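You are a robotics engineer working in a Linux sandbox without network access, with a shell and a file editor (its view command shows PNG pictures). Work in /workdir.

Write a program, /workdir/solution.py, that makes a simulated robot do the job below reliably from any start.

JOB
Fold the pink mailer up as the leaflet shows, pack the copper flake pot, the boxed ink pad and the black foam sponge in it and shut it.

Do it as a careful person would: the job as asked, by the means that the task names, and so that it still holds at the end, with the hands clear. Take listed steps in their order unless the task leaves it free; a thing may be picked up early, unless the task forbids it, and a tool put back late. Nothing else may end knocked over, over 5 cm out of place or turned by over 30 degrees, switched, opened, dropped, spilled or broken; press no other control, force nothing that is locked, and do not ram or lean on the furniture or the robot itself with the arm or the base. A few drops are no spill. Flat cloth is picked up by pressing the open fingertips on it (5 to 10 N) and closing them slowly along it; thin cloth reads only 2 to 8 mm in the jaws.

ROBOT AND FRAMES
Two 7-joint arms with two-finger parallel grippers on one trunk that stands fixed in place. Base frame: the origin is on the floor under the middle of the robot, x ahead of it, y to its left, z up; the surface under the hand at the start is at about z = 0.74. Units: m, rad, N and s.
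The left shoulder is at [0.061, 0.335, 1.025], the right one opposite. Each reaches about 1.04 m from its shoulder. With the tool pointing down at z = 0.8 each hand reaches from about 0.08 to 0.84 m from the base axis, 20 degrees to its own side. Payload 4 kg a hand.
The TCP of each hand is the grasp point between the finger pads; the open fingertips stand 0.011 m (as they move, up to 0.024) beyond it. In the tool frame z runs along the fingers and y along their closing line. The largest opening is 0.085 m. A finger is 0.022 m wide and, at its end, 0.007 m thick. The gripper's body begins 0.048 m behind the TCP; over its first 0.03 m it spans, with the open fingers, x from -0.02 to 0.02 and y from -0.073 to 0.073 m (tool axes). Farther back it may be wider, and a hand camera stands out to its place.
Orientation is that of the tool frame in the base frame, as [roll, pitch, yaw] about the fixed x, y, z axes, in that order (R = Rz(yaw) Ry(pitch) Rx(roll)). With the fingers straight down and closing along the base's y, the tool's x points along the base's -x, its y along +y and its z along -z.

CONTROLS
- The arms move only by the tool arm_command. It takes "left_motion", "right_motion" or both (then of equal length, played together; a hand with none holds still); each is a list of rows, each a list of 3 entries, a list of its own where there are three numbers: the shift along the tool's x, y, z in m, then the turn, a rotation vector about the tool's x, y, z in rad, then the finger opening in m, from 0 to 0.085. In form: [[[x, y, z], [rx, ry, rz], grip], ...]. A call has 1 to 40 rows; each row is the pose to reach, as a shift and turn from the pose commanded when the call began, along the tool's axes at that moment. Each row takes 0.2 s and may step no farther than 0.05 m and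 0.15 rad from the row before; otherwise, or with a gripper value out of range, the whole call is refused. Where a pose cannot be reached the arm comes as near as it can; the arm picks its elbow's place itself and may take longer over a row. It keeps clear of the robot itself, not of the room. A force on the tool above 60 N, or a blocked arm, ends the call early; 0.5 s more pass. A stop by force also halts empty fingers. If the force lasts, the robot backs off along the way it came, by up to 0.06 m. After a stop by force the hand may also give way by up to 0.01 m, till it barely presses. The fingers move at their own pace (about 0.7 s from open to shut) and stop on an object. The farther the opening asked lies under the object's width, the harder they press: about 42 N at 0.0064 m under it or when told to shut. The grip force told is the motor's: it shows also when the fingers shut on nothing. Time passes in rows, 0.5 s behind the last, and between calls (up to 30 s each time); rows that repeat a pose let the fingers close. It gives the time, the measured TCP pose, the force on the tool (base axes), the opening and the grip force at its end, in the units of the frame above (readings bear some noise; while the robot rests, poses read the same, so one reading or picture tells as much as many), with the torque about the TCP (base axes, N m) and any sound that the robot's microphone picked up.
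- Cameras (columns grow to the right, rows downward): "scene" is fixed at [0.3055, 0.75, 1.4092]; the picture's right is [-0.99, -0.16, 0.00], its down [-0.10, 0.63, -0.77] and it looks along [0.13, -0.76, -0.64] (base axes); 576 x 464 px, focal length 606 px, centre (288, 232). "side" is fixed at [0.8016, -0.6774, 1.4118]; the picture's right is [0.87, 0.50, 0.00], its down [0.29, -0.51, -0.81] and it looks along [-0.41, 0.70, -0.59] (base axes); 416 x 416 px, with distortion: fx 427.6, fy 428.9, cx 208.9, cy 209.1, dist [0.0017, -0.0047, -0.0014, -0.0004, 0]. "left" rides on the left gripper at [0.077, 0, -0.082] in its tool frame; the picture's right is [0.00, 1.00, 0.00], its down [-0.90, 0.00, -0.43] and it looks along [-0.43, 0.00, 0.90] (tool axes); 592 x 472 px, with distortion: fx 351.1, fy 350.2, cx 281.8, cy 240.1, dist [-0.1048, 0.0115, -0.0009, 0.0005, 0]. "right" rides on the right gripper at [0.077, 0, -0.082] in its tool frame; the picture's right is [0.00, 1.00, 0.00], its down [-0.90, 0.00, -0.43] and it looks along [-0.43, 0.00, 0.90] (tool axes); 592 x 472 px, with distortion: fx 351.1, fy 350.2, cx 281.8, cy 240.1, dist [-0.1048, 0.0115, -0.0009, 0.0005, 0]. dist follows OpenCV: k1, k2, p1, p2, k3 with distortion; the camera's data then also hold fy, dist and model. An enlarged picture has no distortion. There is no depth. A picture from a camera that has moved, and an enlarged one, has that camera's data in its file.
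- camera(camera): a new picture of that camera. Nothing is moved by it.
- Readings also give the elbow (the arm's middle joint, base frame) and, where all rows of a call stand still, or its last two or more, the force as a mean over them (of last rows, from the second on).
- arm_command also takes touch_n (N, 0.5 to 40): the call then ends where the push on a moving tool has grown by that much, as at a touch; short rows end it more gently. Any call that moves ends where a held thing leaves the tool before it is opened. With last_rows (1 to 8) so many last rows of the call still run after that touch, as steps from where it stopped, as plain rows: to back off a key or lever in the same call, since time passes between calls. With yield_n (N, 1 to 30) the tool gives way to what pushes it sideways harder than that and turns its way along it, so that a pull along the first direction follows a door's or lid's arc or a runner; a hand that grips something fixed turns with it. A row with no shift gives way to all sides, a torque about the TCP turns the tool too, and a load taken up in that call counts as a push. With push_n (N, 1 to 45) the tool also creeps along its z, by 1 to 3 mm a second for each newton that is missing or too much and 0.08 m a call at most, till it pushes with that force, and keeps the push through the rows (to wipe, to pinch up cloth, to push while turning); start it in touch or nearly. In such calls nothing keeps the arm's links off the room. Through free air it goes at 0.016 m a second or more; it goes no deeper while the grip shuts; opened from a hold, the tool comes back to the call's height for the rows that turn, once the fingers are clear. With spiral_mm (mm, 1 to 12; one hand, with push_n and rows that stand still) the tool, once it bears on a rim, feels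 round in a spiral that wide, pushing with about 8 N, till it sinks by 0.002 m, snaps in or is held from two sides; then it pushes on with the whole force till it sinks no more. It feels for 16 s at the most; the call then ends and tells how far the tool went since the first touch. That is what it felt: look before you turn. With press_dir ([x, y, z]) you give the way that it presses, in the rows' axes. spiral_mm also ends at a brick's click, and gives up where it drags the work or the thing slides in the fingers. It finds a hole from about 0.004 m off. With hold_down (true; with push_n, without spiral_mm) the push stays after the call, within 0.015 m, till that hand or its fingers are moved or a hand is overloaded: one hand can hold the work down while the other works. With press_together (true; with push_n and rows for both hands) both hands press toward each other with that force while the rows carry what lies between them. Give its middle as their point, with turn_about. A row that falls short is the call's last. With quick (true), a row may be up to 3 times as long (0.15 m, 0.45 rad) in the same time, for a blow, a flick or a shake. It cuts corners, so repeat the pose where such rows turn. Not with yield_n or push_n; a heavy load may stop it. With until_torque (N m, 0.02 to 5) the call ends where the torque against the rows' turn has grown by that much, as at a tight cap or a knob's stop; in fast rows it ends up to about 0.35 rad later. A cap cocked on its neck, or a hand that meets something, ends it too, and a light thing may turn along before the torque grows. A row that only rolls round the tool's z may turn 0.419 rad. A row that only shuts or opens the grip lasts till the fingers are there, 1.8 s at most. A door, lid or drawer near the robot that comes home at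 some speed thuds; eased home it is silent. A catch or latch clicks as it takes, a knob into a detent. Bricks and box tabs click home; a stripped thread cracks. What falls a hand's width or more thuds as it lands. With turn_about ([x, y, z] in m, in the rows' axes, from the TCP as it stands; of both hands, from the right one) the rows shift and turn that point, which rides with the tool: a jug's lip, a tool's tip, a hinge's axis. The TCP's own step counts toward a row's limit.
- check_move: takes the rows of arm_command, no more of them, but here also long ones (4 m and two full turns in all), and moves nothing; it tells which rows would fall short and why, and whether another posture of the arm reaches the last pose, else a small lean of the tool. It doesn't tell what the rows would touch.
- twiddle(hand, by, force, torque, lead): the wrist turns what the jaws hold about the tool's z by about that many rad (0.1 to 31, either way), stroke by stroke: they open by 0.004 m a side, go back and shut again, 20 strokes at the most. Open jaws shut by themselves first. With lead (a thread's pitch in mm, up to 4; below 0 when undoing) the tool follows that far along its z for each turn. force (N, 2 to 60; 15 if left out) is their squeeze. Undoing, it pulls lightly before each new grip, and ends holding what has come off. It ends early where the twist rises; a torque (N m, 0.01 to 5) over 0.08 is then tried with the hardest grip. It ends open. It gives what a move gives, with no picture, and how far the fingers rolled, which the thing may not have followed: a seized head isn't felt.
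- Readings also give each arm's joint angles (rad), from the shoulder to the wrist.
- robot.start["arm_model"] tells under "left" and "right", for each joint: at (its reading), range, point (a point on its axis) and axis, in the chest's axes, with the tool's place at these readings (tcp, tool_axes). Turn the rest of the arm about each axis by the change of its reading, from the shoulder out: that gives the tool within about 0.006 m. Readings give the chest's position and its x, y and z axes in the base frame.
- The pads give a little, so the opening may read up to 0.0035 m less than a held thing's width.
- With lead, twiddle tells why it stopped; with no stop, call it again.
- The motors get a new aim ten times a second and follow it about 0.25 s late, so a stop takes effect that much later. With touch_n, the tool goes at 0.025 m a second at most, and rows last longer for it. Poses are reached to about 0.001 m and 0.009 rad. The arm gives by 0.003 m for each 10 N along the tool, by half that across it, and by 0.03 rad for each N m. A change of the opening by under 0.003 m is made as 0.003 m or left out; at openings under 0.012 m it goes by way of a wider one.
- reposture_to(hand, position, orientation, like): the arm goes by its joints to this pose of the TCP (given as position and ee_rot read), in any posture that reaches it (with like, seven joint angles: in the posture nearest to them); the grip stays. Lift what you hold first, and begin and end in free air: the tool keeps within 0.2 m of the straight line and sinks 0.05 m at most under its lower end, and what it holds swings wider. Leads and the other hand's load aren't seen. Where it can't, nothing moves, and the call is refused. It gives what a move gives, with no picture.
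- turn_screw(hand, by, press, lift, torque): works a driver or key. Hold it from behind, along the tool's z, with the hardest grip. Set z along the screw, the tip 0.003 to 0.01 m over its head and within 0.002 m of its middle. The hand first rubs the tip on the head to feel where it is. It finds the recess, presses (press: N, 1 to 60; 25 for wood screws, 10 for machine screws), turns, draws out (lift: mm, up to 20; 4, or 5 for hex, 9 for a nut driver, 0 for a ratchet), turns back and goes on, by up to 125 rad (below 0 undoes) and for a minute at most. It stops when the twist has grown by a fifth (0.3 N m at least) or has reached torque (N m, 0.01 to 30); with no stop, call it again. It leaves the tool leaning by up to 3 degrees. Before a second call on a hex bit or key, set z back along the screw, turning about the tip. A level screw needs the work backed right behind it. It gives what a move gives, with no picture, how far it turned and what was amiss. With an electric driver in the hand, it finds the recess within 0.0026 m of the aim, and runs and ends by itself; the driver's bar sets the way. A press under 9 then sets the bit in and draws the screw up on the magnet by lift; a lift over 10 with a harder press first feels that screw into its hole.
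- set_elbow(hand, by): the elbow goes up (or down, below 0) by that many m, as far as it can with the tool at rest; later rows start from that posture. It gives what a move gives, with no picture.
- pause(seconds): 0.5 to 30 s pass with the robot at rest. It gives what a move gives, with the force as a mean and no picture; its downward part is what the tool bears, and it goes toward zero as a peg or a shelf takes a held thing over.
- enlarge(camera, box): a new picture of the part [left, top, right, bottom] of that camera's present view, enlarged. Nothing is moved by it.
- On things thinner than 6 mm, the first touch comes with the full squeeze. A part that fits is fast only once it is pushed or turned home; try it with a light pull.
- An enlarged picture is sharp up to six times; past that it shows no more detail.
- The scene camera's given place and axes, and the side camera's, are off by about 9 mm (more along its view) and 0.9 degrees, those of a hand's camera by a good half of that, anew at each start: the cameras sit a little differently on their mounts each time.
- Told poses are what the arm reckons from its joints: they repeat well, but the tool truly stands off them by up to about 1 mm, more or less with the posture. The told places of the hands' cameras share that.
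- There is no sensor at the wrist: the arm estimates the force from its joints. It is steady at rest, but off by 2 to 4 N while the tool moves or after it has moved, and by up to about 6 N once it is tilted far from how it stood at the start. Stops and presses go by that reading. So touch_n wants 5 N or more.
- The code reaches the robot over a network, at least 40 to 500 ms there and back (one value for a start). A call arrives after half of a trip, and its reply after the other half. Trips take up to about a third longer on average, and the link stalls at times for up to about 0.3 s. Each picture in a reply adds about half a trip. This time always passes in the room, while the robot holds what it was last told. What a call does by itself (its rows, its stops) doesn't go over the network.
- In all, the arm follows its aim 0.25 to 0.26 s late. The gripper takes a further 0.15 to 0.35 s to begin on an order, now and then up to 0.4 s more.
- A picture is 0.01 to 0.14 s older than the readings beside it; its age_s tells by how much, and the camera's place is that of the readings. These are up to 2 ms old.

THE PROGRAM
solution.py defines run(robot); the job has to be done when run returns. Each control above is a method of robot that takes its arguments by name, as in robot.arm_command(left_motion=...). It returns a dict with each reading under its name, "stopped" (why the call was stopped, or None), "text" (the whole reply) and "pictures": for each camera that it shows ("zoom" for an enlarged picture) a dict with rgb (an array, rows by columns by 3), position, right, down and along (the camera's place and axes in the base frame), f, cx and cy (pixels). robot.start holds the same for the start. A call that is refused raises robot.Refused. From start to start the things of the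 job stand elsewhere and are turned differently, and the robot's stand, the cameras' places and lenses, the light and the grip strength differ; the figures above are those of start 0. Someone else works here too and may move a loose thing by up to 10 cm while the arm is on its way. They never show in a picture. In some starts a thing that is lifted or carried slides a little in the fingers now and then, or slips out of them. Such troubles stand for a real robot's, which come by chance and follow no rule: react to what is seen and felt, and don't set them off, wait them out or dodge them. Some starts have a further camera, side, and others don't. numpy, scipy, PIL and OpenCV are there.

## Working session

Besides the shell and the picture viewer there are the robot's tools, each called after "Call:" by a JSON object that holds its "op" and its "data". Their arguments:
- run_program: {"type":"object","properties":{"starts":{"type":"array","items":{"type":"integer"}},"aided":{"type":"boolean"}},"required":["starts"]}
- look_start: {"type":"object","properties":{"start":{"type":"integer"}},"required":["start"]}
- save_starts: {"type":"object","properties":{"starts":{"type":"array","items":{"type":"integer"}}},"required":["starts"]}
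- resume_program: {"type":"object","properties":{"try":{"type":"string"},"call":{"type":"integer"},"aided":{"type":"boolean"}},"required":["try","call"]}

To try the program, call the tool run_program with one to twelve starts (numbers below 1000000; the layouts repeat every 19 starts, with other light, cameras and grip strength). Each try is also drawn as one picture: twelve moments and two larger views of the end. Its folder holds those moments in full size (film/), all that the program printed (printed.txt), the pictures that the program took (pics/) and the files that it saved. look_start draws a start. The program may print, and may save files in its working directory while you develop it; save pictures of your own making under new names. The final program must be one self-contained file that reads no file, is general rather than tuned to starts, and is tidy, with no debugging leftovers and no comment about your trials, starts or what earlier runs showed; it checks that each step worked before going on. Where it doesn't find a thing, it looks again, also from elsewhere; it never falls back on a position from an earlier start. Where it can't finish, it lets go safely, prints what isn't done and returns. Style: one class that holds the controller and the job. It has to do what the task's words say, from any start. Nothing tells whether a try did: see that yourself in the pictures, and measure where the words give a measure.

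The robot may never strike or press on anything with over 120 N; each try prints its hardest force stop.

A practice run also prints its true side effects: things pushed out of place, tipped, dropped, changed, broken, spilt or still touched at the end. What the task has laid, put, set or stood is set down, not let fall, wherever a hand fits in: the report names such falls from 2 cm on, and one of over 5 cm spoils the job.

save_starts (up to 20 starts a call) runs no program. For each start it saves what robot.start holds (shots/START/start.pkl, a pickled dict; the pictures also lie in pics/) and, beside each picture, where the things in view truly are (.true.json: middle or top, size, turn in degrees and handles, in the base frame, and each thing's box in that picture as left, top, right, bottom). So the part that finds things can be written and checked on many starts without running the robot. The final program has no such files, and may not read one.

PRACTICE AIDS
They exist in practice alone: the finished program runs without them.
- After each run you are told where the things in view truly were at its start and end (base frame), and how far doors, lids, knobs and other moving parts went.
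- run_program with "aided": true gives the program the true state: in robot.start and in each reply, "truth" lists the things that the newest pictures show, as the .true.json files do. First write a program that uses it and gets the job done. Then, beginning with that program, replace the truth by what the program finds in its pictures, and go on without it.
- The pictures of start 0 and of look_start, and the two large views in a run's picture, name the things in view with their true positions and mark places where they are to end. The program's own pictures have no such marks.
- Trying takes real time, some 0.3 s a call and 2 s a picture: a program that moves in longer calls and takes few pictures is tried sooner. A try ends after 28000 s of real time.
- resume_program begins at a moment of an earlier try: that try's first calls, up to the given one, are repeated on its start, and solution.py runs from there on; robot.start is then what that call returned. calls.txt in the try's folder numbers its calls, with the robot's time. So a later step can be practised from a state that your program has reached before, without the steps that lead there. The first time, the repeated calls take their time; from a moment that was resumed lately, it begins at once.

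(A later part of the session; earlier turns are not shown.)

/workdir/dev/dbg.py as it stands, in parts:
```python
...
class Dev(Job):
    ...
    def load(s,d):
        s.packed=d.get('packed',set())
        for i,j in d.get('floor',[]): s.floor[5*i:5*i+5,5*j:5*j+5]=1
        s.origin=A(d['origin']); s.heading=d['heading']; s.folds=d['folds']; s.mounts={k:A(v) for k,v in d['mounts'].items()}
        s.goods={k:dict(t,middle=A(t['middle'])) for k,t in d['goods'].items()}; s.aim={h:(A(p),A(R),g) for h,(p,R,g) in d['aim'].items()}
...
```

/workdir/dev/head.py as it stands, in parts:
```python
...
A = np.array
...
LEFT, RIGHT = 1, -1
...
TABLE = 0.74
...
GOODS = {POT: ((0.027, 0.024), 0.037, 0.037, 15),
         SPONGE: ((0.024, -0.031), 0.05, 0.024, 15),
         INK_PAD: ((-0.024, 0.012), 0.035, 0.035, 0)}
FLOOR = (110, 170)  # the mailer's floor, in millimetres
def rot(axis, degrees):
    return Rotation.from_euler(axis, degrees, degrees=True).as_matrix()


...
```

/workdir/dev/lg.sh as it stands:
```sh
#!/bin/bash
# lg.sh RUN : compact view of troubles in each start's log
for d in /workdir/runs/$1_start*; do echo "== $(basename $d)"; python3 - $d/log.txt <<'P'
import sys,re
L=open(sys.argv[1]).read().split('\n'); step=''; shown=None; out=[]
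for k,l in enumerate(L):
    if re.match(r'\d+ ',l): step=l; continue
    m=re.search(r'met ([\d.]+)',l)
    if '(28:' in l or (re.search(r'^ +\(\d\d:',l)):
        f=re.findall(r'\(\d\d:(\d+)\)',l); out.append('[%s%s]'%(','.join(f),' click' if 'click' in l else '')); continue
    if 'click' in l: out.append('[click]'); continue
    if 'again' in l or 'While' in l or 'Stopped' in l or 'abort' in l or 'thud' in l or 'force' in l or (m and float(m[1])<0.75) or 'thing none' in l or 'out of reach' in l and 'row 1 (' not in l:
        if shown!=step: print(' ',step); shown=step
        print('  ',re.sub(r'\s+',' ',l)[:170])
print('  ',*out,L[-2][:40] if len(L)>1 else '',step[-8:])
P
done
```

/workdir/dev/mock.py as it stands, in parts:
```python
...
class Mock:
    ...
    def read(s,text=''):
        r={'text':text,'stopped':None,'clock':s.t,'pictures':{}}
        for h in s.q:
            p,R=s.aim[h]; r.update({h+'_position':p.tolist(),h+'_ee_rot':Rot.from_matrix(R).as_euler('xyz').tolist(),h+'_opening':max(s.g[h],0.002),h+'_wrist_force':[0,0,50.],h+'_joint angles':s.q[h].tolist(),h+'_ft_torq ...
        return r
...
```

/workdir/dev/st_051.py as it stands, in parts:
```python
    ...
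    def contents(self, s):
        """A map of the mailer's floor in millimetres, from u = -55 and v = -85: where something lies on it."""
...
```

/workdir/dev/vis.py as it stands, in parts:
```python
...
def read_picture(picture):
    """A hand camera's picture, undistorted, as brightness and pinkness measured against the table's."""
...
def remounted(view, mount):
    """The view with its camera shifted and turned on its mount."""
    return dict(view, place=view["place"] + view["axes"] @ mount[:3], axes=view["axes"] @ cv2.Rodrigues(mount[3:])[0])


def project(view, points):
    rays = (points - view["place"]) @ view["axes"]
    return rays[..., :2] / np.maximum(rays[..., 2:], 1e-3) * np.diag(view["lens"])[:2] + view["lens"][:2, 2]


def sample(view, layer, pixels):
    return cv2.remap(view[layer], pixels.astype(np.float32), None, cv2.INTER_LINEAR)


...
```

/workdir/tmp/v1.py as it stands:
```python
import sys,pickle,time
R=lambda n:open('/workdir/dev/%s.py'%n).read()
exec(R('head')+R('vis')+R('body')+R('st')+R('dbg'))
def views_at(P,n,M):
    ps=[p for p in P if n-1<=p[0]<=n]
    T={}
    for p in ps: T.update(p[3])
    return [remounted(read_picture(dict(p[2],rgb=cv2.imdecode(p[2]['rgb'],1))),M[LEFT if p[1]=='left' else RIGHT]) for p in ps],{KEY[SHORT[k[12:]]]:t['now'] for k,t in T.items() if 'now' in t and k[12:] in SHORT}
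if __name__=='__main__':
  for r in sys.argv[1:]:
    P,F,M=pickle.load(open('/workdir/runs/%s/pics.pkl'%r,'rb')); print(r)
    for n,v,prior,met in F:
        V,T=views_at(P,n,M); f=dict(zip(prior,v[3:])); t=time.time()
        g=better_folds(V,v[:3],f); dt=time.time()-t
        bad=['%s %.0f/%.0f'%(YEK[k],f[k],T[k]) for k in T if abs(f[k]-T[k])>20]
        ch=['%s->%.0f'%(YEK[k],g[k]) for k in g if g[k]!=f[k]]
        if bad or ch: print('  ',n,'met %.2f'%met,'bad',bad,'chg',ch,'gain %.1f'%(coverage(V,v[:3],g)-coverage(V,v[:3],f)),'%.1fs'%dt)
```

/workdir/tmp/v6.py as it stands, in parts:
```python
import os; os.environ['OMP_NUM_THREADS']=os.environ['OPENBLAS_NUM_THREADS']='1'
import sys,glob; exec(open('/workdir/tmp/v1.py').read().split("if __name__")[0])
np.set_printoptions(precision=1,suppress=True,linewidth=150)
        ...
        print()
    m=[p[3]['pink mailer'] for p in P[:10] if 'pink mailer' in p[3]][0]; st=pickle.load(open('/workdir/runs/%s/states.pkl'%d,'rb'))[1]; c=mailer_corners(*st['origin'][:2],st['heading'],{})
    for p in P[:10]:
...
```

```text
truly, at the start (base frame, m): pink mailer middle [0.547, -0.021, 0.741], turned -63.0 degrees; copper flake pot middle [0.484, 0.289, 0.756], turned 144.0 degrees; pink mailer inside top [0.55, -0.02, 0.743], turned -63.0 degrees; boxed ink pad middle [0.433, -0.337, 0.751], turned -65.0 degrees; black foam sponge middle [0.526, -0.303, 0.749]; pink mailer left wall top middle [0.475, 0.122, 0.741], turned to 0.0 degrees (shut 90.0, open 0.0); pink mailer left inner wall middle [0.459, 0.152, 0.741], turned to 0.0 degrees (shut 90.0, open 0.0); pink mailer left outer wall middle [0.49, 0.09, 0.741], turned to -0.0 degrees (shut 90.0, open 0.0); pink mailer left front ear middle [0.418, 0.043, 0.741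], turned to -0.0 degrees (shut 90.0, open 0.0); pink mailer left back ear middle [0.572, 0.12, 0.741], turned to 0.0 degrees (shut 90.0, open 0.0); pink mailer front wall middle [0.468, -0.061, 0.741], turned to 0.0 degrees (shut 90.0, open 0.0); pink mailer back wall middle [0.625, 0.018, 0.741], turned to -0.0 degrees (shut 90.0, open 0.0); pink mailer right front ear middle [0.521, -0.163, 0.741], turned to -0.0 degrees (shut 90.0, open 0.0); pink mailer left lid wing middle [0.656, 0.151, 0.741], turned to 0.0 degrees (shut 90.0, open 0.0); pink mailer right inner wall middle [0.634, -0.195, 0.741], turned to 0.0 degrees (shut 90.0, open 0.0); pink mailer right wall top middle [0.618, -0.164, 0.741], turned to 0.0 degrees (shut 90.0, open 0.0)
truly, at the end (base frame, m): pink mailer middle [0.499, 0.005, 0.741], turned -89.0 degrees; copper flake pot middle [0.523, 0.028, 0.759], turned 94.0 degrees; pink mailer inside top [0.503, 0.005, 0.743], turned -89.0 degrees; boxed ink pad middle [0.471, 0.015, 0.754], turned 1.0 degrees; black foam sponge middle [0.522, -0.028, 0.752]; pink mailer left wall top middle [0.498, 0.095, 0.804], turned to 93.0 degrees (shut 90.0, open 0.0); pink mailer right wall top middle [0.5, -0.086, 0.804], turned to 93.7 degrees (shut 90.0, open 0.0); pink mailer left front ear middle [0.467, 0.094, 0.772], turned to 89.5 degrees (shut 90.0, open 0.0); pink mailer left outer wall middle [0.498, 0.098, 0.773], turned to 89.6 degrees (shut 90.0, open 0.0); pink mailer right front ear middle [0.469, -0.086, 0.772], turned to 89.5 degrees (shut 90.0, open 0.0); pink mailer left inner wall middle [0.498, 0.091, 0.773], turned to 86.4 degrees (shut 90.0, open 0.0); pink mailer left lid wing middle [0.499, 0.084, 0.78], turned to 95.8 degrees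 (shut 90.0, open 0.0); pink mailer right outer wall middle [0.5, -0.089, 0.773], turned to 89.6 degrees (shut 90.0, open 0.0); pink mailer left back ear middle [0.529, 0.095, 0.771], turned to 89.5 degrees (shut 90.0, open 0.0); pink mailer right inner wall middle [0.5, -0.082, 0.773], turned to 85.7 degrees (shut 90.0, open 0.0); pink mailer right lid wing middle [0.501, -0.075, 0.78], turned to 95.8 degrees (shut 90.0, open 0.0)
truly, parts that move: pink mailer left wall top turns from 90 (shut) to 0 (open) degrees: 0 at the start, 0 to 98.2 on the way, 93 at the end; pink mailer left inner wall turns from 90 (shut) to 0 (open) degrees: 0 at the start, 0 to 108.9 on the way, 86.4 at the end; pink mailer left outer wall turns from 90 (shut) to 0 (open) degrees: -0 at the start, -0 to 90.5 on the way, 89.6 at the end; pink mailer left front ear turns from 90 (shut) to 0 (open) degrees: -0 at the start, -35 to 172 on the way, 89.5 at the end; pink mailer left back ear turns from 90 (shut) to 0 (open) degrees: 0 at the start, -1.3 to 172 on the way, 89.5 at the end; pink mailer front wall turns from 90 (shut) to 0 (open) degrees: 0 at the start, 0 to 150.3 on the way, 89.2 at the end; pink mailer back wall turns from 90 (shut) to 0 (open) degrees: -0 at the start, -0.1 to 135.5 on the way, 91.1 at the end; pink mailer right front ear turns from 90 (shut) to 0 (open) degrees: -0 at the start, -35 to 172 on the way, 89.5 at the end
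0 again; The mailer is folded, packed and shut.

start 52: the program ran to its end; ended at 826 s after 400 calls; force stops 0; side effects: none; picture: runs/071_start52/film.png
truly, at the start (base frame, m): pink mailer middle [0.566, 0.035, 0.741], turned -29.0 degrees; copper flake pot middle [0.468, 0.332, 0.756], turned -164.0 degrees; pink mailer inside top [0.568, 0.039, 0.743], turned -29.0 degrees; boxed ink pad middle [0.493, -0.274, 0.751], turned -66.0 degrees; black foam sponge middle [0.595, -0.34, 0.749]; pink mailer left back ear middle [0.508, 0.167, 0.741], turned to 0.0 degrees (shut 90.0, open 0.0); pink mailer left lid wing middle [0.56, 0.239, 0.741], turned to 0.0 degrees (shut 90.0, open 0.0); pink mailer left wall top middle [0.427, 0.114, 0.741], turned to 0.0 degrees (shut 90.0, open 0.0); pink mailer left outer wall middle [0.457, 0.097, 0.741], turned to -0.0 degrees (shut 90.0, open 0.0); pink mailer left inner wall middle [0.397, 0.131, 0.741], turned to 0.0 degrees (shut 90.0, open 0.0); pink mailer back wall middle [0.609, 0.112, 0.741], turned to -0.0 degrees (shut 90.0, open 0.0); pink mailer lid middle [0.652, 0.187, 0.741], turned to -0.0 degrees (shut 90.0, open 0.0); pink mailer tuck flap middle [0.692, 0.259, 0.741], turned to -0.0 degrees (shut 90.0, open 0.0); pink mailer left front ear middle [0.423, 0.017, 0.741], turned to -0.0 degrees (shut 90.0, open 0.0); pink mailer right front ear middle [0.623, -0.097, 0.741], turned to -0.0 degrees (shut 90.0, open 0.0); pink mailer front wall middle [0.523, -0.041, 0.741], turned to 0.0 degrees (shut 90.0, open 0.0)
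truly, at the end (base frame, m): pink mailer middle [0.504, 0.008, 0.741], turned -90.0 degrees; copper flake pot middle [0.529, 0.031, 0.759], turned -178.0 degrees; pink mailer inside top [0.508, 0.008, 0.743], turned -90.0 degrees; boxed ink pad middle [0.477, 0.019, 0.754], turned 0.0 degrees; black foam sponge middle [0.528, -0.024, 0.752]; pink mailer left wall top middle [0.505, 0.098, 0.805], turned to 88.1 degrees (shut 90.0, open 0.0); pink mailer right wall top middle [0.504, -0.082, 0.804], turned to 93.4 degrees (shut 90.0, open 0.0); pink mailer left front ear middle [0.473, 0.099, 0.772], turned to 89.5 degrees (shut 90.0, open 0.0); pink mailer left outer wall middle [0.505, 0.102, 0.773], turned to 89.6 degrees (shut 90.0, open 0.0); pink mailer left inner wall middle [0.505, 0.095, 0.774], turned to 91.3 degrees (shut 90.0, open 0.0); pink mailer left lid wing middle [0.505, 0.088, 0.781], turned to 95.5 degrees (shut 90.0, open 0.0); pink mailer right outer wall middle [0.504, -0.085, 0.773], turned to 89.6 degrees (shut 90.0, open 0.0); pink mailer left back ear middle [0.536, 0.098, 0.771], turned to 89.5 degrees (shut 90.0, open 0.0); pink mailer right inner wall middle [0.504, -0.078, 0.773], turned to 85.9 degrees (shut 90.0, open 0.0); pink mailer lid middle [0.505, 0.008, 0.804], turned to 89.6 degrees (shut 90.0, open 0.0); pink mailer tuck flap middle [0.45, 0.009, 0.775], turned to 90.0 degrees (shut 90.0, open 0.0)
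truly, parts that move: pink mailer left back ear turns from 90 (shut) to 0 (open) degrees: 0 at the start, -1.4 to 172 on the way, 89.5 at the end; pink mailer left lid wing turns from 90 (shut) to 0 (open) degrees: 0 at the start, -2.4 to 172 on the way, 95.5 at the end; pink mailer left wall top turns from 90 (shut) to 0 (open) degrees: 0 at the start, 0 to 98.9 on the way, 88.1 at the end; pink mailer left outer wall turns from 90 (shut) to 0 (open) degrees: -0 at the start, -0 to 90.4 on the way, 89.6 at the end; pink mailer left inner wall turns from 90 (shut) to 0 (open) degrees: 0 at the start, 0 to 107.8 on the way, 91.3 at the end; pink mailer back wall turns from 90 (shut) to 0 (open) degrees: -0 at the start, -0.1 to 136.5 on the way, 90.5 at the end; pink mailer lid turns from 90 (shut) to 0 (open) degrees: -0 at the start, -3.7 to 89.6 on the way, 89.6 at the end; pink mailer tuck flap turns from 90 (shut) to 0 (open) degrees: -0 at the start, -0 to 113.6 on the way, 90 at the end
0 again; The mailer is folded, packed and shut.

start 54: the program ran to its end; ended at 894 s after 394 calls; force stops 0; side effects: none; picture: runs/071_start54/film.png
truly, at the start (base frame, m): pink mailer middle [0.541, 0.041, 0.741], turned -110.0 degrees; copper flake pot middle [0.52, 0.337, 0.756], turned 46.0 degrees; pink mailer inside top [0.545, 0.04, 0.743], turned -110.0 degrees; boxed ink pad middle [0.439, -0.24, 0.751], turned -169.0 degrees; black foam sponge middle [0.608, -0.259, 0.749]; pink mailer right inner wall middle [0.475, -0.141, 0.741], turned to 0.0 degrees (shut 90.0, open 0.0); pink mailer right wall top middle [0.487, -0.109, 0.741], turned to 0.0 degrees (shut 90.0, open 0.0); pink mailer left front ear middle [0.499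, 0.179, 0.741], turned to -0.0 degrees (shut 90.0, open 0.0); pink mailer right outer wall middle [0.499, -0.076, 0.741], turned to -0.0 degrees (shut 90.0, open 0.0); pink mailer right back ear middle [0.584, -0.096, 0.741], turned to 0.0 degrees (shut 90.0, open 0.0); pink mailer left outer wall middle [0.584, 0.159, 0.741], turned to -0.0 degrees (shut 90.0, open 0.0); pink mailer left wall top middle [0.596, 0.192, 0.741], turned to 0.0 degrees (shut 90.0, open 0.0); pink mailer left inner wall middle [0.608, 0.224, 0.741], turned to 0.0 degrees (shut 90.0, open 0.0); pink mailer front wall middle [0.459, 0.071, 0.741], turned to 0.0 degrees (shut 90.0, open 0.0); pink mailer right front ear middle [0.421, -0.037, 0.741], turned to -0.0 degrees (shut 90.0, open 0.0); pink mailer right lid wing middle [0.67, -0.117, 0.741], turned to 0.0 degrees (shut 90.0, open 0.0)
truly, at the end (base frame, m): pink mailer middle [0.503, 0.004, 0.741], turned -87.0 degrees; copper flake pot middle [0.525, 0.029, 0.759], turned 3.0 degrees; pink mailer inside top [0.507, 0.004, 0.743], turned -87.0 degrees; boxed ink pad middle [0.474, 0.015, 0.754], turned -88.0 degrees; black foam sponge middle [0.526, -0.027, 0.752]; pink mailer left wall top middle [0.499, 0.094, 0.804], turned to 90.5 degrees (shut 90.0, open 0.0); pink mailer right wall top middle [0.508, -0.086, 0.805], turned to 88.4 degrees (shut 90.0, open 0.0); pink mailer left front ear middle [0.467, 0.093, 0.772], turned to 89.5 degrees (shut 90.0, open 0.0); pink mailer left outer wall middle [0.499, 0.098, 0.773], turned to 89.6 degrees (shut 90.0, open 0.0); pink mailer right front ear middle [0.476, -0.087, 0.772], turned to 89.5 degrees (shut 90.0, open 0.0); pink mailer left inner wall middle [0.499, 0.091,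 0.773], turned to 88.9 degrees (shut 90.0, open 0.0); pink mailer left lid wing middle [0.501, 0.084, 0.779], turned to 96.1 degrees (shut 90.0, open 0.0); pink mailer right outer wall middle [0.508, -0.089, 0.773], turned to 89.6 degrees (shut 90.0, open 0.0); pink mailer left back ear middle [0.53, 0.096, 0.771], turned to 89.5 degrees (shut 90.0, open 0.0); pink mailer right inner wall middle [0.508, -0.082, 0.774], turned to 90.9 degrees (shut 90.0, open 0.0); pink mailer right lid wing middle [0.509, -0.075, 0.779], turned to 96.1 degrees (shut 90.0, open 0.0)
truly, parts that move: pink mailer right inner wall turns from 90 (shut) to 0 (open) degrees: 0 at the start, 0 to 121.4 on the way, 90.9 at the end; pink mailer right wall top turns from 90 (shut) to 0 (open) degrees: 0 at the start, 0 to 89.6 on the way, 88.4 at the end; pink mailer left front ear turns from 90 (shut) to 0 (open) degrees: -0 at the start, -34.2 to 172 on the way, 89.5 at the end; pink mailer right outer wall turns from 90 (shut) to 0 (open) degrees: -0 at the start, -0 to 93.8 on the way, 89.6 at the end; pink mailer right back ear turns from 90 (shut) to 0 (open) degrees: 0 at the start, -0.5 to 172 on the way, 89.5 at the end; pink mailer left outer wall turns from 90 (shut) to 0 (open) degrees: -0 at the start, -0 to 90.4 on the way, 89.6 at the end; pink mailer left wall top turns from 90 (shut) to 0 (open) degrees: 0 at the start, 0 to 98.3 on the way, 90.5 at the end; pink mailer left inner wall turns from 90 (shut) to 0 (open) degrees: 0 at the start, 0 to 107.4 on the way, 88.9 at the end
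0 again; The mailer is folded, packed and shut.

start 56: the program ran to its end; ended at 951 s after 391 calls; force stops 0; side effects: none; picture: runs/071_start56/film.png
truly, at the start (base frame, m): pink mailer middle [0.542, 0.072, 0.741], turned -30.0 degrees; copper flake pot middle [0.409, 0.39, 0.756], turned -69.0 degrees; pink mailer inside top [0.544, 0.075, 0.743], turned -30.0 degrees; boxed ink pad middle [0.438, -0.222, 0.751], turned -151.0 degrees; black foam sponge middle [0.565, -0.289, 0.749]; pink mailer left back ear middle [0.486, 0.204, 0.741], turned to 0.0 degrees (shut 90.0, open 0.0); pink mailer left lid wing middle [0.538, 0.276, 0.741], turned to 0.0 degrees (shut 90.0, open 0.0); pink mailer right front ear middle [0.598, -0.061, 0.741], turned to -0.0 degrees (shut 90.0, open 0.0); pink mailer left outer wall middle [0.433, 0.134, 0.741], turned to -0.0 degrees (shut 90.0, open 0.0); pink mailer left wall top middle [0.403, 0.152, 0.741], turned to 0.0 degrees (shut 90.0, open 0.0); pink mailer back wall middle [0.586, 0.148, 0.741], turned to -0.0 degrees (shut 90.0, open 0.0); pink mailer left inner wall middle [0.374, 0.169, 0.741], turned to 0.0 degrees (shut 90.0, open 0.0); pink mailer lid middle [0.629, 0.223, 0.741], turned to -0.0 degrees (shut 90.0, open 0.0); pink mailer front wall middle [0.498, -0.004, 0.741], turned to 0.0 degrees (shut 90.0, open 0.0); pink mailer tuck flap middle [0.671, 0.294, 0.741], turned to -0.0 degrees (shut 90.0, open 0.0); pink mailer left front ear middle [0.399, 0.054, 0.741], turned to -0.0 degrees (shut 90.0, open 0.0)
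truly, at the end (base frame, m): pink mailer middle [0.502, 0.006, 0.741], turned -89.0 degrees; copper flake pot middle [0.526, 0.029, 0.759], turned -88.0 degrees; pink mailer inside top [0.506, 0.006, 0.743], turned -89.0 degrees; boxed ink pad middle [0.474, 0.016, 0.754], turned -89.0 degrees; black foam sponge middle [0.526, -0.026, 0.752]; pink mailer left wall top middle [0.5, 0.096, 0.804], turned to 93.4 degrees (shut 90.0, open 0.0); pink mailer right wall top middle [0.504, -0.084, 0.804], turned to 92.6 degrees (shut 90.0, open 0.0); pink mailer left front ear middle [0.469, 0.095, 0.772], turned to 89.5 degrees (shut 90.0, open 0.0); pink mailer left outer wall middle [0.5, 0.099, 0.773], turned to 89.6 degrees (shut 90.0, open 0.0); pink mailer left inner wall middle [0.5, 0.092, 0.773], turned to 85.9 degrees (shut 90.0, open 0.0); pink mailer left lid wing middle [0.502, 0.085, 0.78], turned to 96.5 degrees (shut 90.0, open 0.0); pink mailer right front ear middle [0.473, -0.085, 0.772], turned to 89.5 degrees (shut 90.0, open 0.0); pink mailer right outer wall middle [0.504, -0.088, 0.773], turned to 89.6 degrees (shut 90.0, open 0.0); pink mailer left back ear middle [0.531, 0.097, 0.771], turned to 89.5 degrees (shut 90.0, open 0.0); pink mailer right inner wall middle [0.504, -0.081, 0.773], turned to 86.7 degrees (shut 90.0, open 0.0); pink mailer right lid wing middle [0.505, -0.074, 0.78], turned to 96.4 degrees (shut 90.0, open 0.0)
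truly, parts that move: pink mailer left back ear turns from 90 (shut) to 0 (open) degrees: 0 at the start, -1.3 to 172 on the way, 89.5 at the end; pink mailer left lid wing turns from 90 (shut) to 0 (open) degrees: 0 at the start, -0.4 to 172 on the way, 96.5 at the end; pink mailer right front ear turns from 90 (shut) to 0 (open) degrees: -0 at the start, -35.5 to 172 on the way, 89.5 at the end; pink mailer left outer wall turns from 90 (shut) to 0 (open) degrees: -0 at the start, -0 to 90.4 on the way, 89.6 at the end; pink mailer left wall top turns from 90 (shut) to 0 (open) degrees: 0 at the start, 0 to 98.5 on the way, 93.4 at the end; pink mailer back wall turns from 90 (shut) to 0 (open) degrees: -0 at the start, -0 to 136.5 on the way, 90.7 at the end; pink mailer left inner wall turns from 90 (shut) to 0 (open) degrees: 0 at the start, 0 to 108.8 on the way, 85.9 at the end; pink mailer lid turns from 90 (shut) to 0 (open) degrees: -0 at the start, -4.1 to 90.7 on the way, 90.7 at the end
0 again; The mailer is folded, packed and shut.
```

```bash
cd /workdir && cp dev/st.py dev/st_071.py && cp dev/body.py dev/body_071.py && bash dev/lg.sh 071 | cut -c1-150 | grep -v "changed by as much"; echo; for d in runs/071_start*; do grep "anchor end" $d/log.txt | sed 's/.*#[0-9]* //; s/ e\[[^]]*\]//' | tr '\n' ';'; echo; done; awk '/^12 pack/,/^Stop/' runs/071_start49/log.txt | grep -E "contents|stopped" | cut -c1-110
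```

```text
== 071_start38
  2 raise the front wall #78 t=140
    >> 99 left hand out of reach, approached as far as the arm can: row 10 (row 10: joint 6, 7 at its end (1 is at the shoulder); short by 0
   While trying to raise the front wall: out of reach, approached as far as the arm can: row 1 (row 1: joint 6, 7 at its end (1 is at the shoulder); s
    >> 101 left hand out of reach, approached as far as the arm can: row 2 (row 2: joint 6, 7 at its end (1 is at the shoulder); short by 0.0
   [35,42 click] [48,54] [click] [35] The mailer is folded, packed and shut. 84 t=804
== 071_start43
  17 shut the lid #369 t=873
    #389 again F=90 Lbe=90 Lfe=90 Li=86 Lo=90 Lt=94 Lw=97 Rfe=90 Ri=87 Ro=90 Rt=93 Rw=97 lid=46 tuck=54 ('[0 0 1]', 0, 0)
   [35 click] [42] [click] [36] The mailer is folded, packed and shut. 69 t=873
== 071_start44
   [click] [36,43] [click] [34] The mailer is folded, packed and shut. 74 t=870
== 071_start45
  15 fold the tuck flap and the right wing #345 t=714
    #368 again Lbe=90 Lfe=90 Li=86 Lo=90 Lt=93 Rfe=90 Ri=92 Ro=90 Rt=87 Rw=96 tuck=49 ('[1 0 1]', 0, 0)
   [35,42 click] [47] [click] [36] The mailer is folded, packed and shut. 05 t=854
== 071_start47
  12 pack the copper flake pot #325 t=709
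   While trying to pack the copper flake pot: the fingers missed the copper flake pot
    #349 again Lbe=90 Lfe=90 Li=92 Lo=90 Lt=88 Rbe=90 Rfe=90 Ri=86 Ro=90 Rt=93 ('[-1 1 1]', 0, 0)
    thing none
   [37,43,49,55,54,54] [35 click] [43,47] [35,42,50,55,55,56] [click] [36] The mailer is folded, packed and shut. 50 t=976
== 071_start48
  12 pack the copper flake pot #265 t=542
    >> 273 left hand out of reach, approached as far as the arm can: row 2 (row 2: joint 4, 7 at its end (1 is at the shoulder); short by 0.0
    >> 274 left hand out of reach, approached as far as the arm can: row 2 (row 2: joint 4, 7 at its end (1 is at the shoulder); short by 0.0
   [36,42 click] [49] [click] [35] The mailer is folded, packed and shut. 65 t=750
== 071_start49
  1 clear room round the blank #23 t=52
   While trying to clear room round the blank: the fingers missed the copper flake pot
    #52 again ('[-0 0 1]', 0, 0)
  12 pack the copper flake pot #303 t=641
    #326 again Lbe=90 Lfe=90 Li=86 Lo=90 Lt=93 Rbe=90 Rfe=90 Ri=86 Ro=90 Rt=93 ('[-1 -0 1]', 0, 0)
    thing none
    thing none
   While trying to pack the copper flake pot: not found: copper flake pot
    #374 again Lbe=90 Lfe=90 Li=86 Lo=90 Lt=93 Rfe=90 Ri=86 Ro=90 Rt=93 ('[-1 -0 1]', 0, 0)
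   While trying to pack the copper flake pot: not found: copper flake pot
    #418 again Lbe=90 Lfe=90 Li=86 Lo=90 Lt=93 Rfe=90 Ri=86 Ro=90 Rt=93 ('[-1 -0 1]', 0, 0)
   While trying to pack the copper flake pot: not found: copper flake pot
    #462 again Lbe=90 Lfe=90 Li=86 Lo=90 Lt=93 Rfe=90 Ri=86 Ro=90 Rt=93 ('[-1 -0 1]', 0, 0)
    #465 abort Lbe=90 Lfe=90 Li=86 Lo=90 Lt=93 Rfe=90 Ri=86 Ro=90 Rt=93 ('[-1 -0 1]', 0, 0)
    #467 abort Lbe=90 Lfe=90 Li=86 Lo=90 Lt=93 Rfe=90 Ri=86 Ro=90 Rt=93 ('[-1 -0 1]', 0, 0)
   Stopped: could not pack the copper flake pot. Not done: pack the copper flake pot; pack the black foam sponge; pack the boxed ink pad; fold the tuc
   [34 click] [42,48] [click] [38] Stopped: could not pack the copper flake 03 t=641
== 071_start50
  15 fold the tuck flap and the right wing #341 t=687
    #364 again Lbe=90 Lfe=90 Li=88 Lo=90 Lt=92 Rbe=90 Rfe=90 Ri=88 Ro=90 Rt=91 Rw=94 ('[0 -0 1]', 0, 0)
   [35,42 click] [48] [click] [35] The mailer is folded, packed and shut. 01 t=818
== 071_start51
   [34 click] [41] [click] [35] The mailer is folded, packed and shut. 74 t=928
== 071_start52
   [36,41,49,53,53 click] [55] [click] [34] The mailer is folded, packed and shut. 81 t=776
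== 071_start54
   [34,42 click] [47] [click] [34] The mailer is folded, packed and shut. 76 t=841
== 071_start56
   [35 click] [42] [click] [35] The mailer is folded, packed and shut. 73 t=896

r[-0 -97 63] F[-7 -2 35] g85.9;r[0 -97 62] F[-6 -2 35] g85.9;
r[2 -98 61] F[-5 -3 34] g86.4;r[0 -97 62] F[-6 -4 35] g86.0;r[0 -97 63] F[-8 -3 36] g85.7;
r[1 -98 63] F[-6 -2 36] g86.0;r[1 -98 63] F[-5 -1 32] g86.0;
r[0 -97 62] F[-6 -6 36] g85.9;r[-0 -97 62] F[-7 -6 34] g85.6;
r[1 -97 63] F[-5 -3 36] g85.5;r[2 -96 63] F[-5 -5 39] g85.9;
r[1 -98 63] F[-6 -5 34] g86.2;r[2 -96 62] F[-7 -1 36] g85.4;

r[1 -97 63] F[-7 -5 35] g86.0;r[1 -97 62] F[-5 -2 34] g85.7;
r[1 -97 63] F[-6 -2 36] g86.0;r[1 -98 63] F[-7 -2 34] g85.7;
r[2 -97 61] F[-4 -3 34] g86.4;r[0 -97 62] F[-7 -2 38] g85.6;
r[0 -97 63] F[-4 -3 35] g85.5;r[0 -97 63] F[-6 -2 38] g85.5;
r[1 -97 63] F[-6 -3 35] g85.9;r[1 -98 63] F[-7 -5 36] g85.6;
   contents 153.0 ('coppe', '[27 25 21]') ('boxed', '[-35 -438 11]') ('black', '[125 -419 9]')
   contents 146.0 ('coppe', '[27 25 21]') ('boxed', '[-35 -438 11]') ('black', '[125 -419 9]')
   contents 139.0 ('coppe', '[27 25 21]') ('boxed', '[-35 -438 11]') ('black', '[125 -419 9]')
   contents 140.0 ('coppe', '[27 25 21]') ('boxed', '[-34 -439 11]') ('black', '[126 -419 9]')
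```

```bash
cd /workdir && cat > tmp/v7.py <<'E'
import sys,glob,re; exec(open('/workdir/tmp/v1.py').read().split("if __name__")[0])
out=[]
for d in sorted(glob.glob('/workdir/runs/0[67][591]_start*')):
    try: P,F,M=pickle.load(open(d+'/pics.pkl','rb'))
    except Exception: continue
    st=pickle.load(open(d+'/states.pkl','rb'))
    for n,v,prior,met in F:
        k=max(k for k in st if st[k]['n']<n)
        if k not in(12,13,14): continue
        p=[q for q in P if q[0]==n+3 and q[1]=='left']
        if p: out.append((d[14:],k,p[0][2],M[LEFT],v[:3],{a:t['centre'] for a,t in p[0][3].items() if a in GOODS}))
pickle.dump(out,open('/workdir/tmp/contents.pkl','wb')); print(len(out))
ims=[]
for d,k,p,m,v,T in out:
    last=[o for o in out if o[0]==d][-1]
    if last[2] is not p: continue
    rgb=cv2.imdecode(p['rgb'],1); view=remounted(read_picture(dict(p,rgb=rgb)),m); view['rgb']=cv2.undistort(rgb,view['lens'],A(p['dist'],float))
    grid=np.dstack([*(np.indices(FLOOR)-A(FLOOR)[:,None,None]/2)/1000,np.full(FLOOR,0.02)]); px=project(view,A([*v[:2],TABLE])+grid@rot('z',v[2]).T)
    im=np.clip(sample(view,'rgb',px).astype(float)*1.5,0,255).astype(np.uint8); cv2.putText(im,d[:3]+d[9:],(2,10),0,0.35,(255,255,0)); ims.append(im)
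while len(ims)%7: ims.append(ims[0]*0)
cv2.imwrite('/workdir/tmp/v7.png',np.vstack([np.hstack(ims[i:i+7]) for i in range(0,len(ims),7)])[...,::-1])
E
python3 tmp/v7.py; for d in runs/065_start* runs/069_start* runs/071_start*; do grep contents $d/log.txt | awk '{printf "%d ", $2}'; echo -n '| '; done
```

```text
112
| 811 1949 3219 | 588 1656 3046 | 678 1533 2911 | 849 1940 3252 | 662 1855 3061 | 604 1657 3007 | 912 1958 1968 1970 3321 | 711 1739 3177 | 600 1729 3096 | 0 869 1979 3354 | 762 1814 3221 | 654 1739 3134 | 868 1951 3336 | 695 1648 3027 | 719 1835 3151 | 486 1532 1665 3056 | 628 1371 2769 | 763 1874 3237 | 649 1558 3024 | 822 1820 1856 3268 | 678 1793 3128 | 574 1592 2896 | 704 1784 3137 | 464 1515 2913 | 772 1876 3243 | 697 1757 3031 | 517 1515 2937 | 0 566 1694 3079 | 583 1579 2850 | 153 146 139 140 | 636 1653 3019 | 558 1702 3004 | 638 1715 3114 | 817 1953 3133 | 670 1727 3120 | 
```

View /workdir/tmp/v7.png

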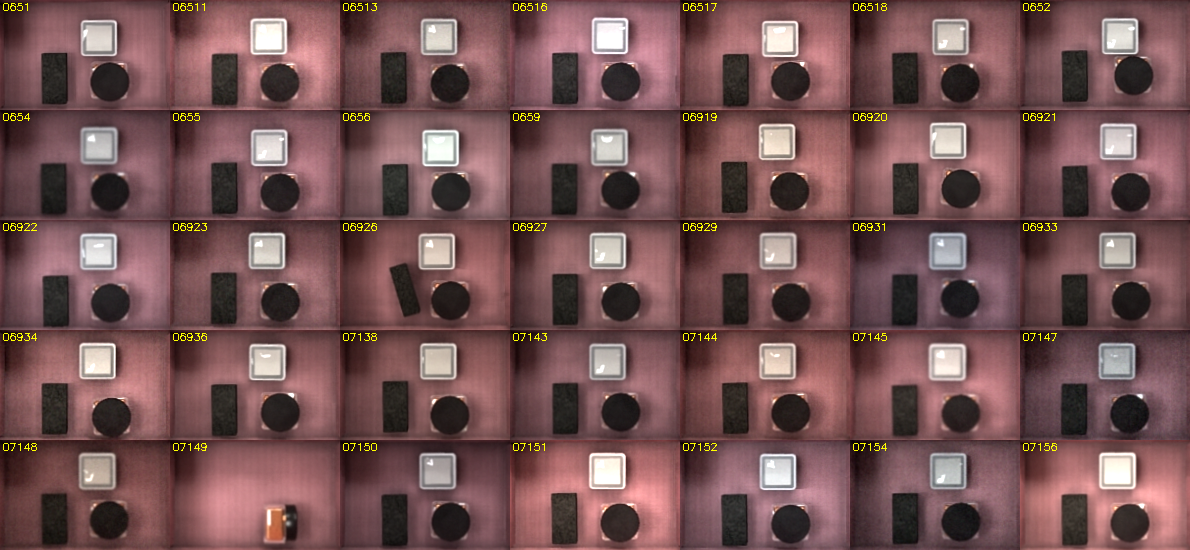

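```bash
cd /workdir && cat > tmp/v8.py <<'E'
import sys; exec(open('/workdir/tmp/v1.py').read().split("if __name__")[0])
out=pickle.load(open('/workdir/tmp/contents.pkl','rb')); L=[]
for d,k,p,m,v,T in out:
    view=remounted(read_picture(dict(p,rgb=cv2.imdecode(p['rgb'],1))),m)
    grid=np.dstack([*(np.indices(FLOOR)-A(FLOOR)[:,None,None]/2)/1000,np.full(FLOOR,0.02)]); px=project(view,A([*v[:2],TABLE])+grid@rot('z',v[2]).T)
    ins={a:rot('z',v[2]).T[:2,:2]@(A(c[:2])-v[:2]) for a,c in T.items()}
    L.append((d,sample(view,'pink',px),{a:c for a,c in ins.items() if np.abs(c).max()<0.09},grid))
print('floor pink',np.percentile([np.median(l[1]) for l in L],[0,50,100]))
for share in (0.5,0.6,0.7,0.8):
    R_={a:[] for a in list(GOODS)+['else']}
    for d,pink,ins,grid in L:
        fl=cv2.morphologyEx((pink<share*np.median(pink)).astype(np.float32),cv2.MORPH_OPEN,np.ones((7,7)))
        D={a:np.linalg.norm(grid[...,:2]-c,axis=2) for a,c in ins.items()}; near=np.min(list(D.values())+[np.full(FLOOR,9.)],0)
        for a in D: R_[a].append(int(fl[(D[a]==near)&(near<0.032)].sum()))
        R_['else'].append(int(fl[near>=0.032].sum()))
    print(share,{a[:5]:(sorted(r)[:6:1][::5],sorted(r)[len(r)//2],sorted(r)[-3:]) for a,r in R_.items()})
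E
python3 tmp/v8.py; awk '/^1 clear/,/^2 raise/' runs/071_start49/log.txt | cut -c1-150; python3 - <<'E'
import pickle
P,F,M=pickle.load(open('/workdir/runs/071_start49/pics.pkl','rb'))
for p in P[:22]:
    t=p[3].get('copper flake pot')
    if t: print(p[0],p[1],t['centre'],t.get('yaw'),t.get('tilt'))
E
sed -n 26,36p runs/071_start49/calls.txt | tr '\n' ';'
```

```text
floor pink [0.30881441 0.32930198 0.35580337]
0.5 {'coppe': ([336, 646], 826, [939, 944, 952]), 'black': ([739, 1065], 1101, [1157, 1166, 1167]), 'boxed': ([1328, 1352], 1379, [1426, 1439, 1440]), 'else': ([0, 0], 0, [0, 0, 0])}
0.6 {'coppe': ([449, 801], 935, [998, 999, 1006]), 'black': ([787, 1114], 1153, [1194, 1204, 1211]), 'boxed': ([1383, 1390], 1417, [1483, 1494, 1499]), 'else': ([0, 0], 0, [0, 0, 0])}
0.7 {'coppe': ([553, 945], 1030, [1104, 1106, 1115]), 'black': ([861, 1187], 1229, [1281, 1300, 1300]), 'boxed': ([1406, 1422], 1463, [1540, 1546, 1549]), 'else': ([0, 0], 0, [0, 0, 0])}
0.8 {'coppe': ([678, 1076], 1180, [1291, 1326, 1331]), 'black': ([989, 1306], 1370, [1455, 1457, 1476]), 'boxed': ([1431, 1486], 1514, [1590, 1607, 1612]), 'else': ([0, 0], 0, [0, 0, 0])}
1 clear room round the blank #23 t=52
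While trying to clear room round the blank: the fingers missed the copper flake pot
   locate #48 met 0.96 at[533 44] -13 err[0.1 -0.2] -0.0 
  #52 again  ('[-0 0 1]', 0, 0)
   locate #101 met 0.97 at[533 44] -13 err[0.1 -0.2] -0.0 
2 raise the front wall #102 t=177
4 left [0.458, 0.336, 0.756] -133.0 0
5 right [0.458, 0.336, 0.756] -133.0 0
7 left [0.458, 0.336, 0.756] -133.0 0
8 right [0.458, 0.336, 0.756] -133.0 0
11 left [0.458, 0.336, 0.756] -133.0 0
13 left [0.458, 0.336, 0.756] -133.0 0
15 left [0.458, 0.336, 0.756] -133.0 0
18 right [0.458, 0.336, 0.756] -133.0 0
20 right [0.458, 0.336, 0.756] -133.0 0
22 right [0.458, 0.336, 0.756] -133.0 0
27 left [0.458, 0.336, 0.756] -133.0 0
30 right [0.458, 0.336, 0.756] -133.0 0
32 right [0.458, 0.336, 0.756] -133.0 0
35 left [0.458, 0.336, 0.756] -133.0 0
47 left [0.502, 0.316, 0.758] -118.0 89
48 right [0.502, 0.316, 0.758] -118.0 89
56 left [0.502, 0.316, 0.758] -118.0 89
58 left [0.502, 0.316, 0.758] -118.0 89
60 left [0.502, 0.316, 0.758] -118.0 89
71 left [0.459, 0.439, 0.758] -119.0 89
74 right [0.459, 0.439, 0.758] -119.0 89
85 right [0.459, 0.439, 0.758] -119.0 89
26 57.9 s arm_command;27 58.1 s camera;28 60.1 s arm_command;29 62.0 s arm_command;30 62.1 s camera;31 63.9 s arm_command;32 64.1 s camera;33 66.9 s arm_command;34 68.6 s arm_command;35 68.8 s camera;36 69.3 s check_move;
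```

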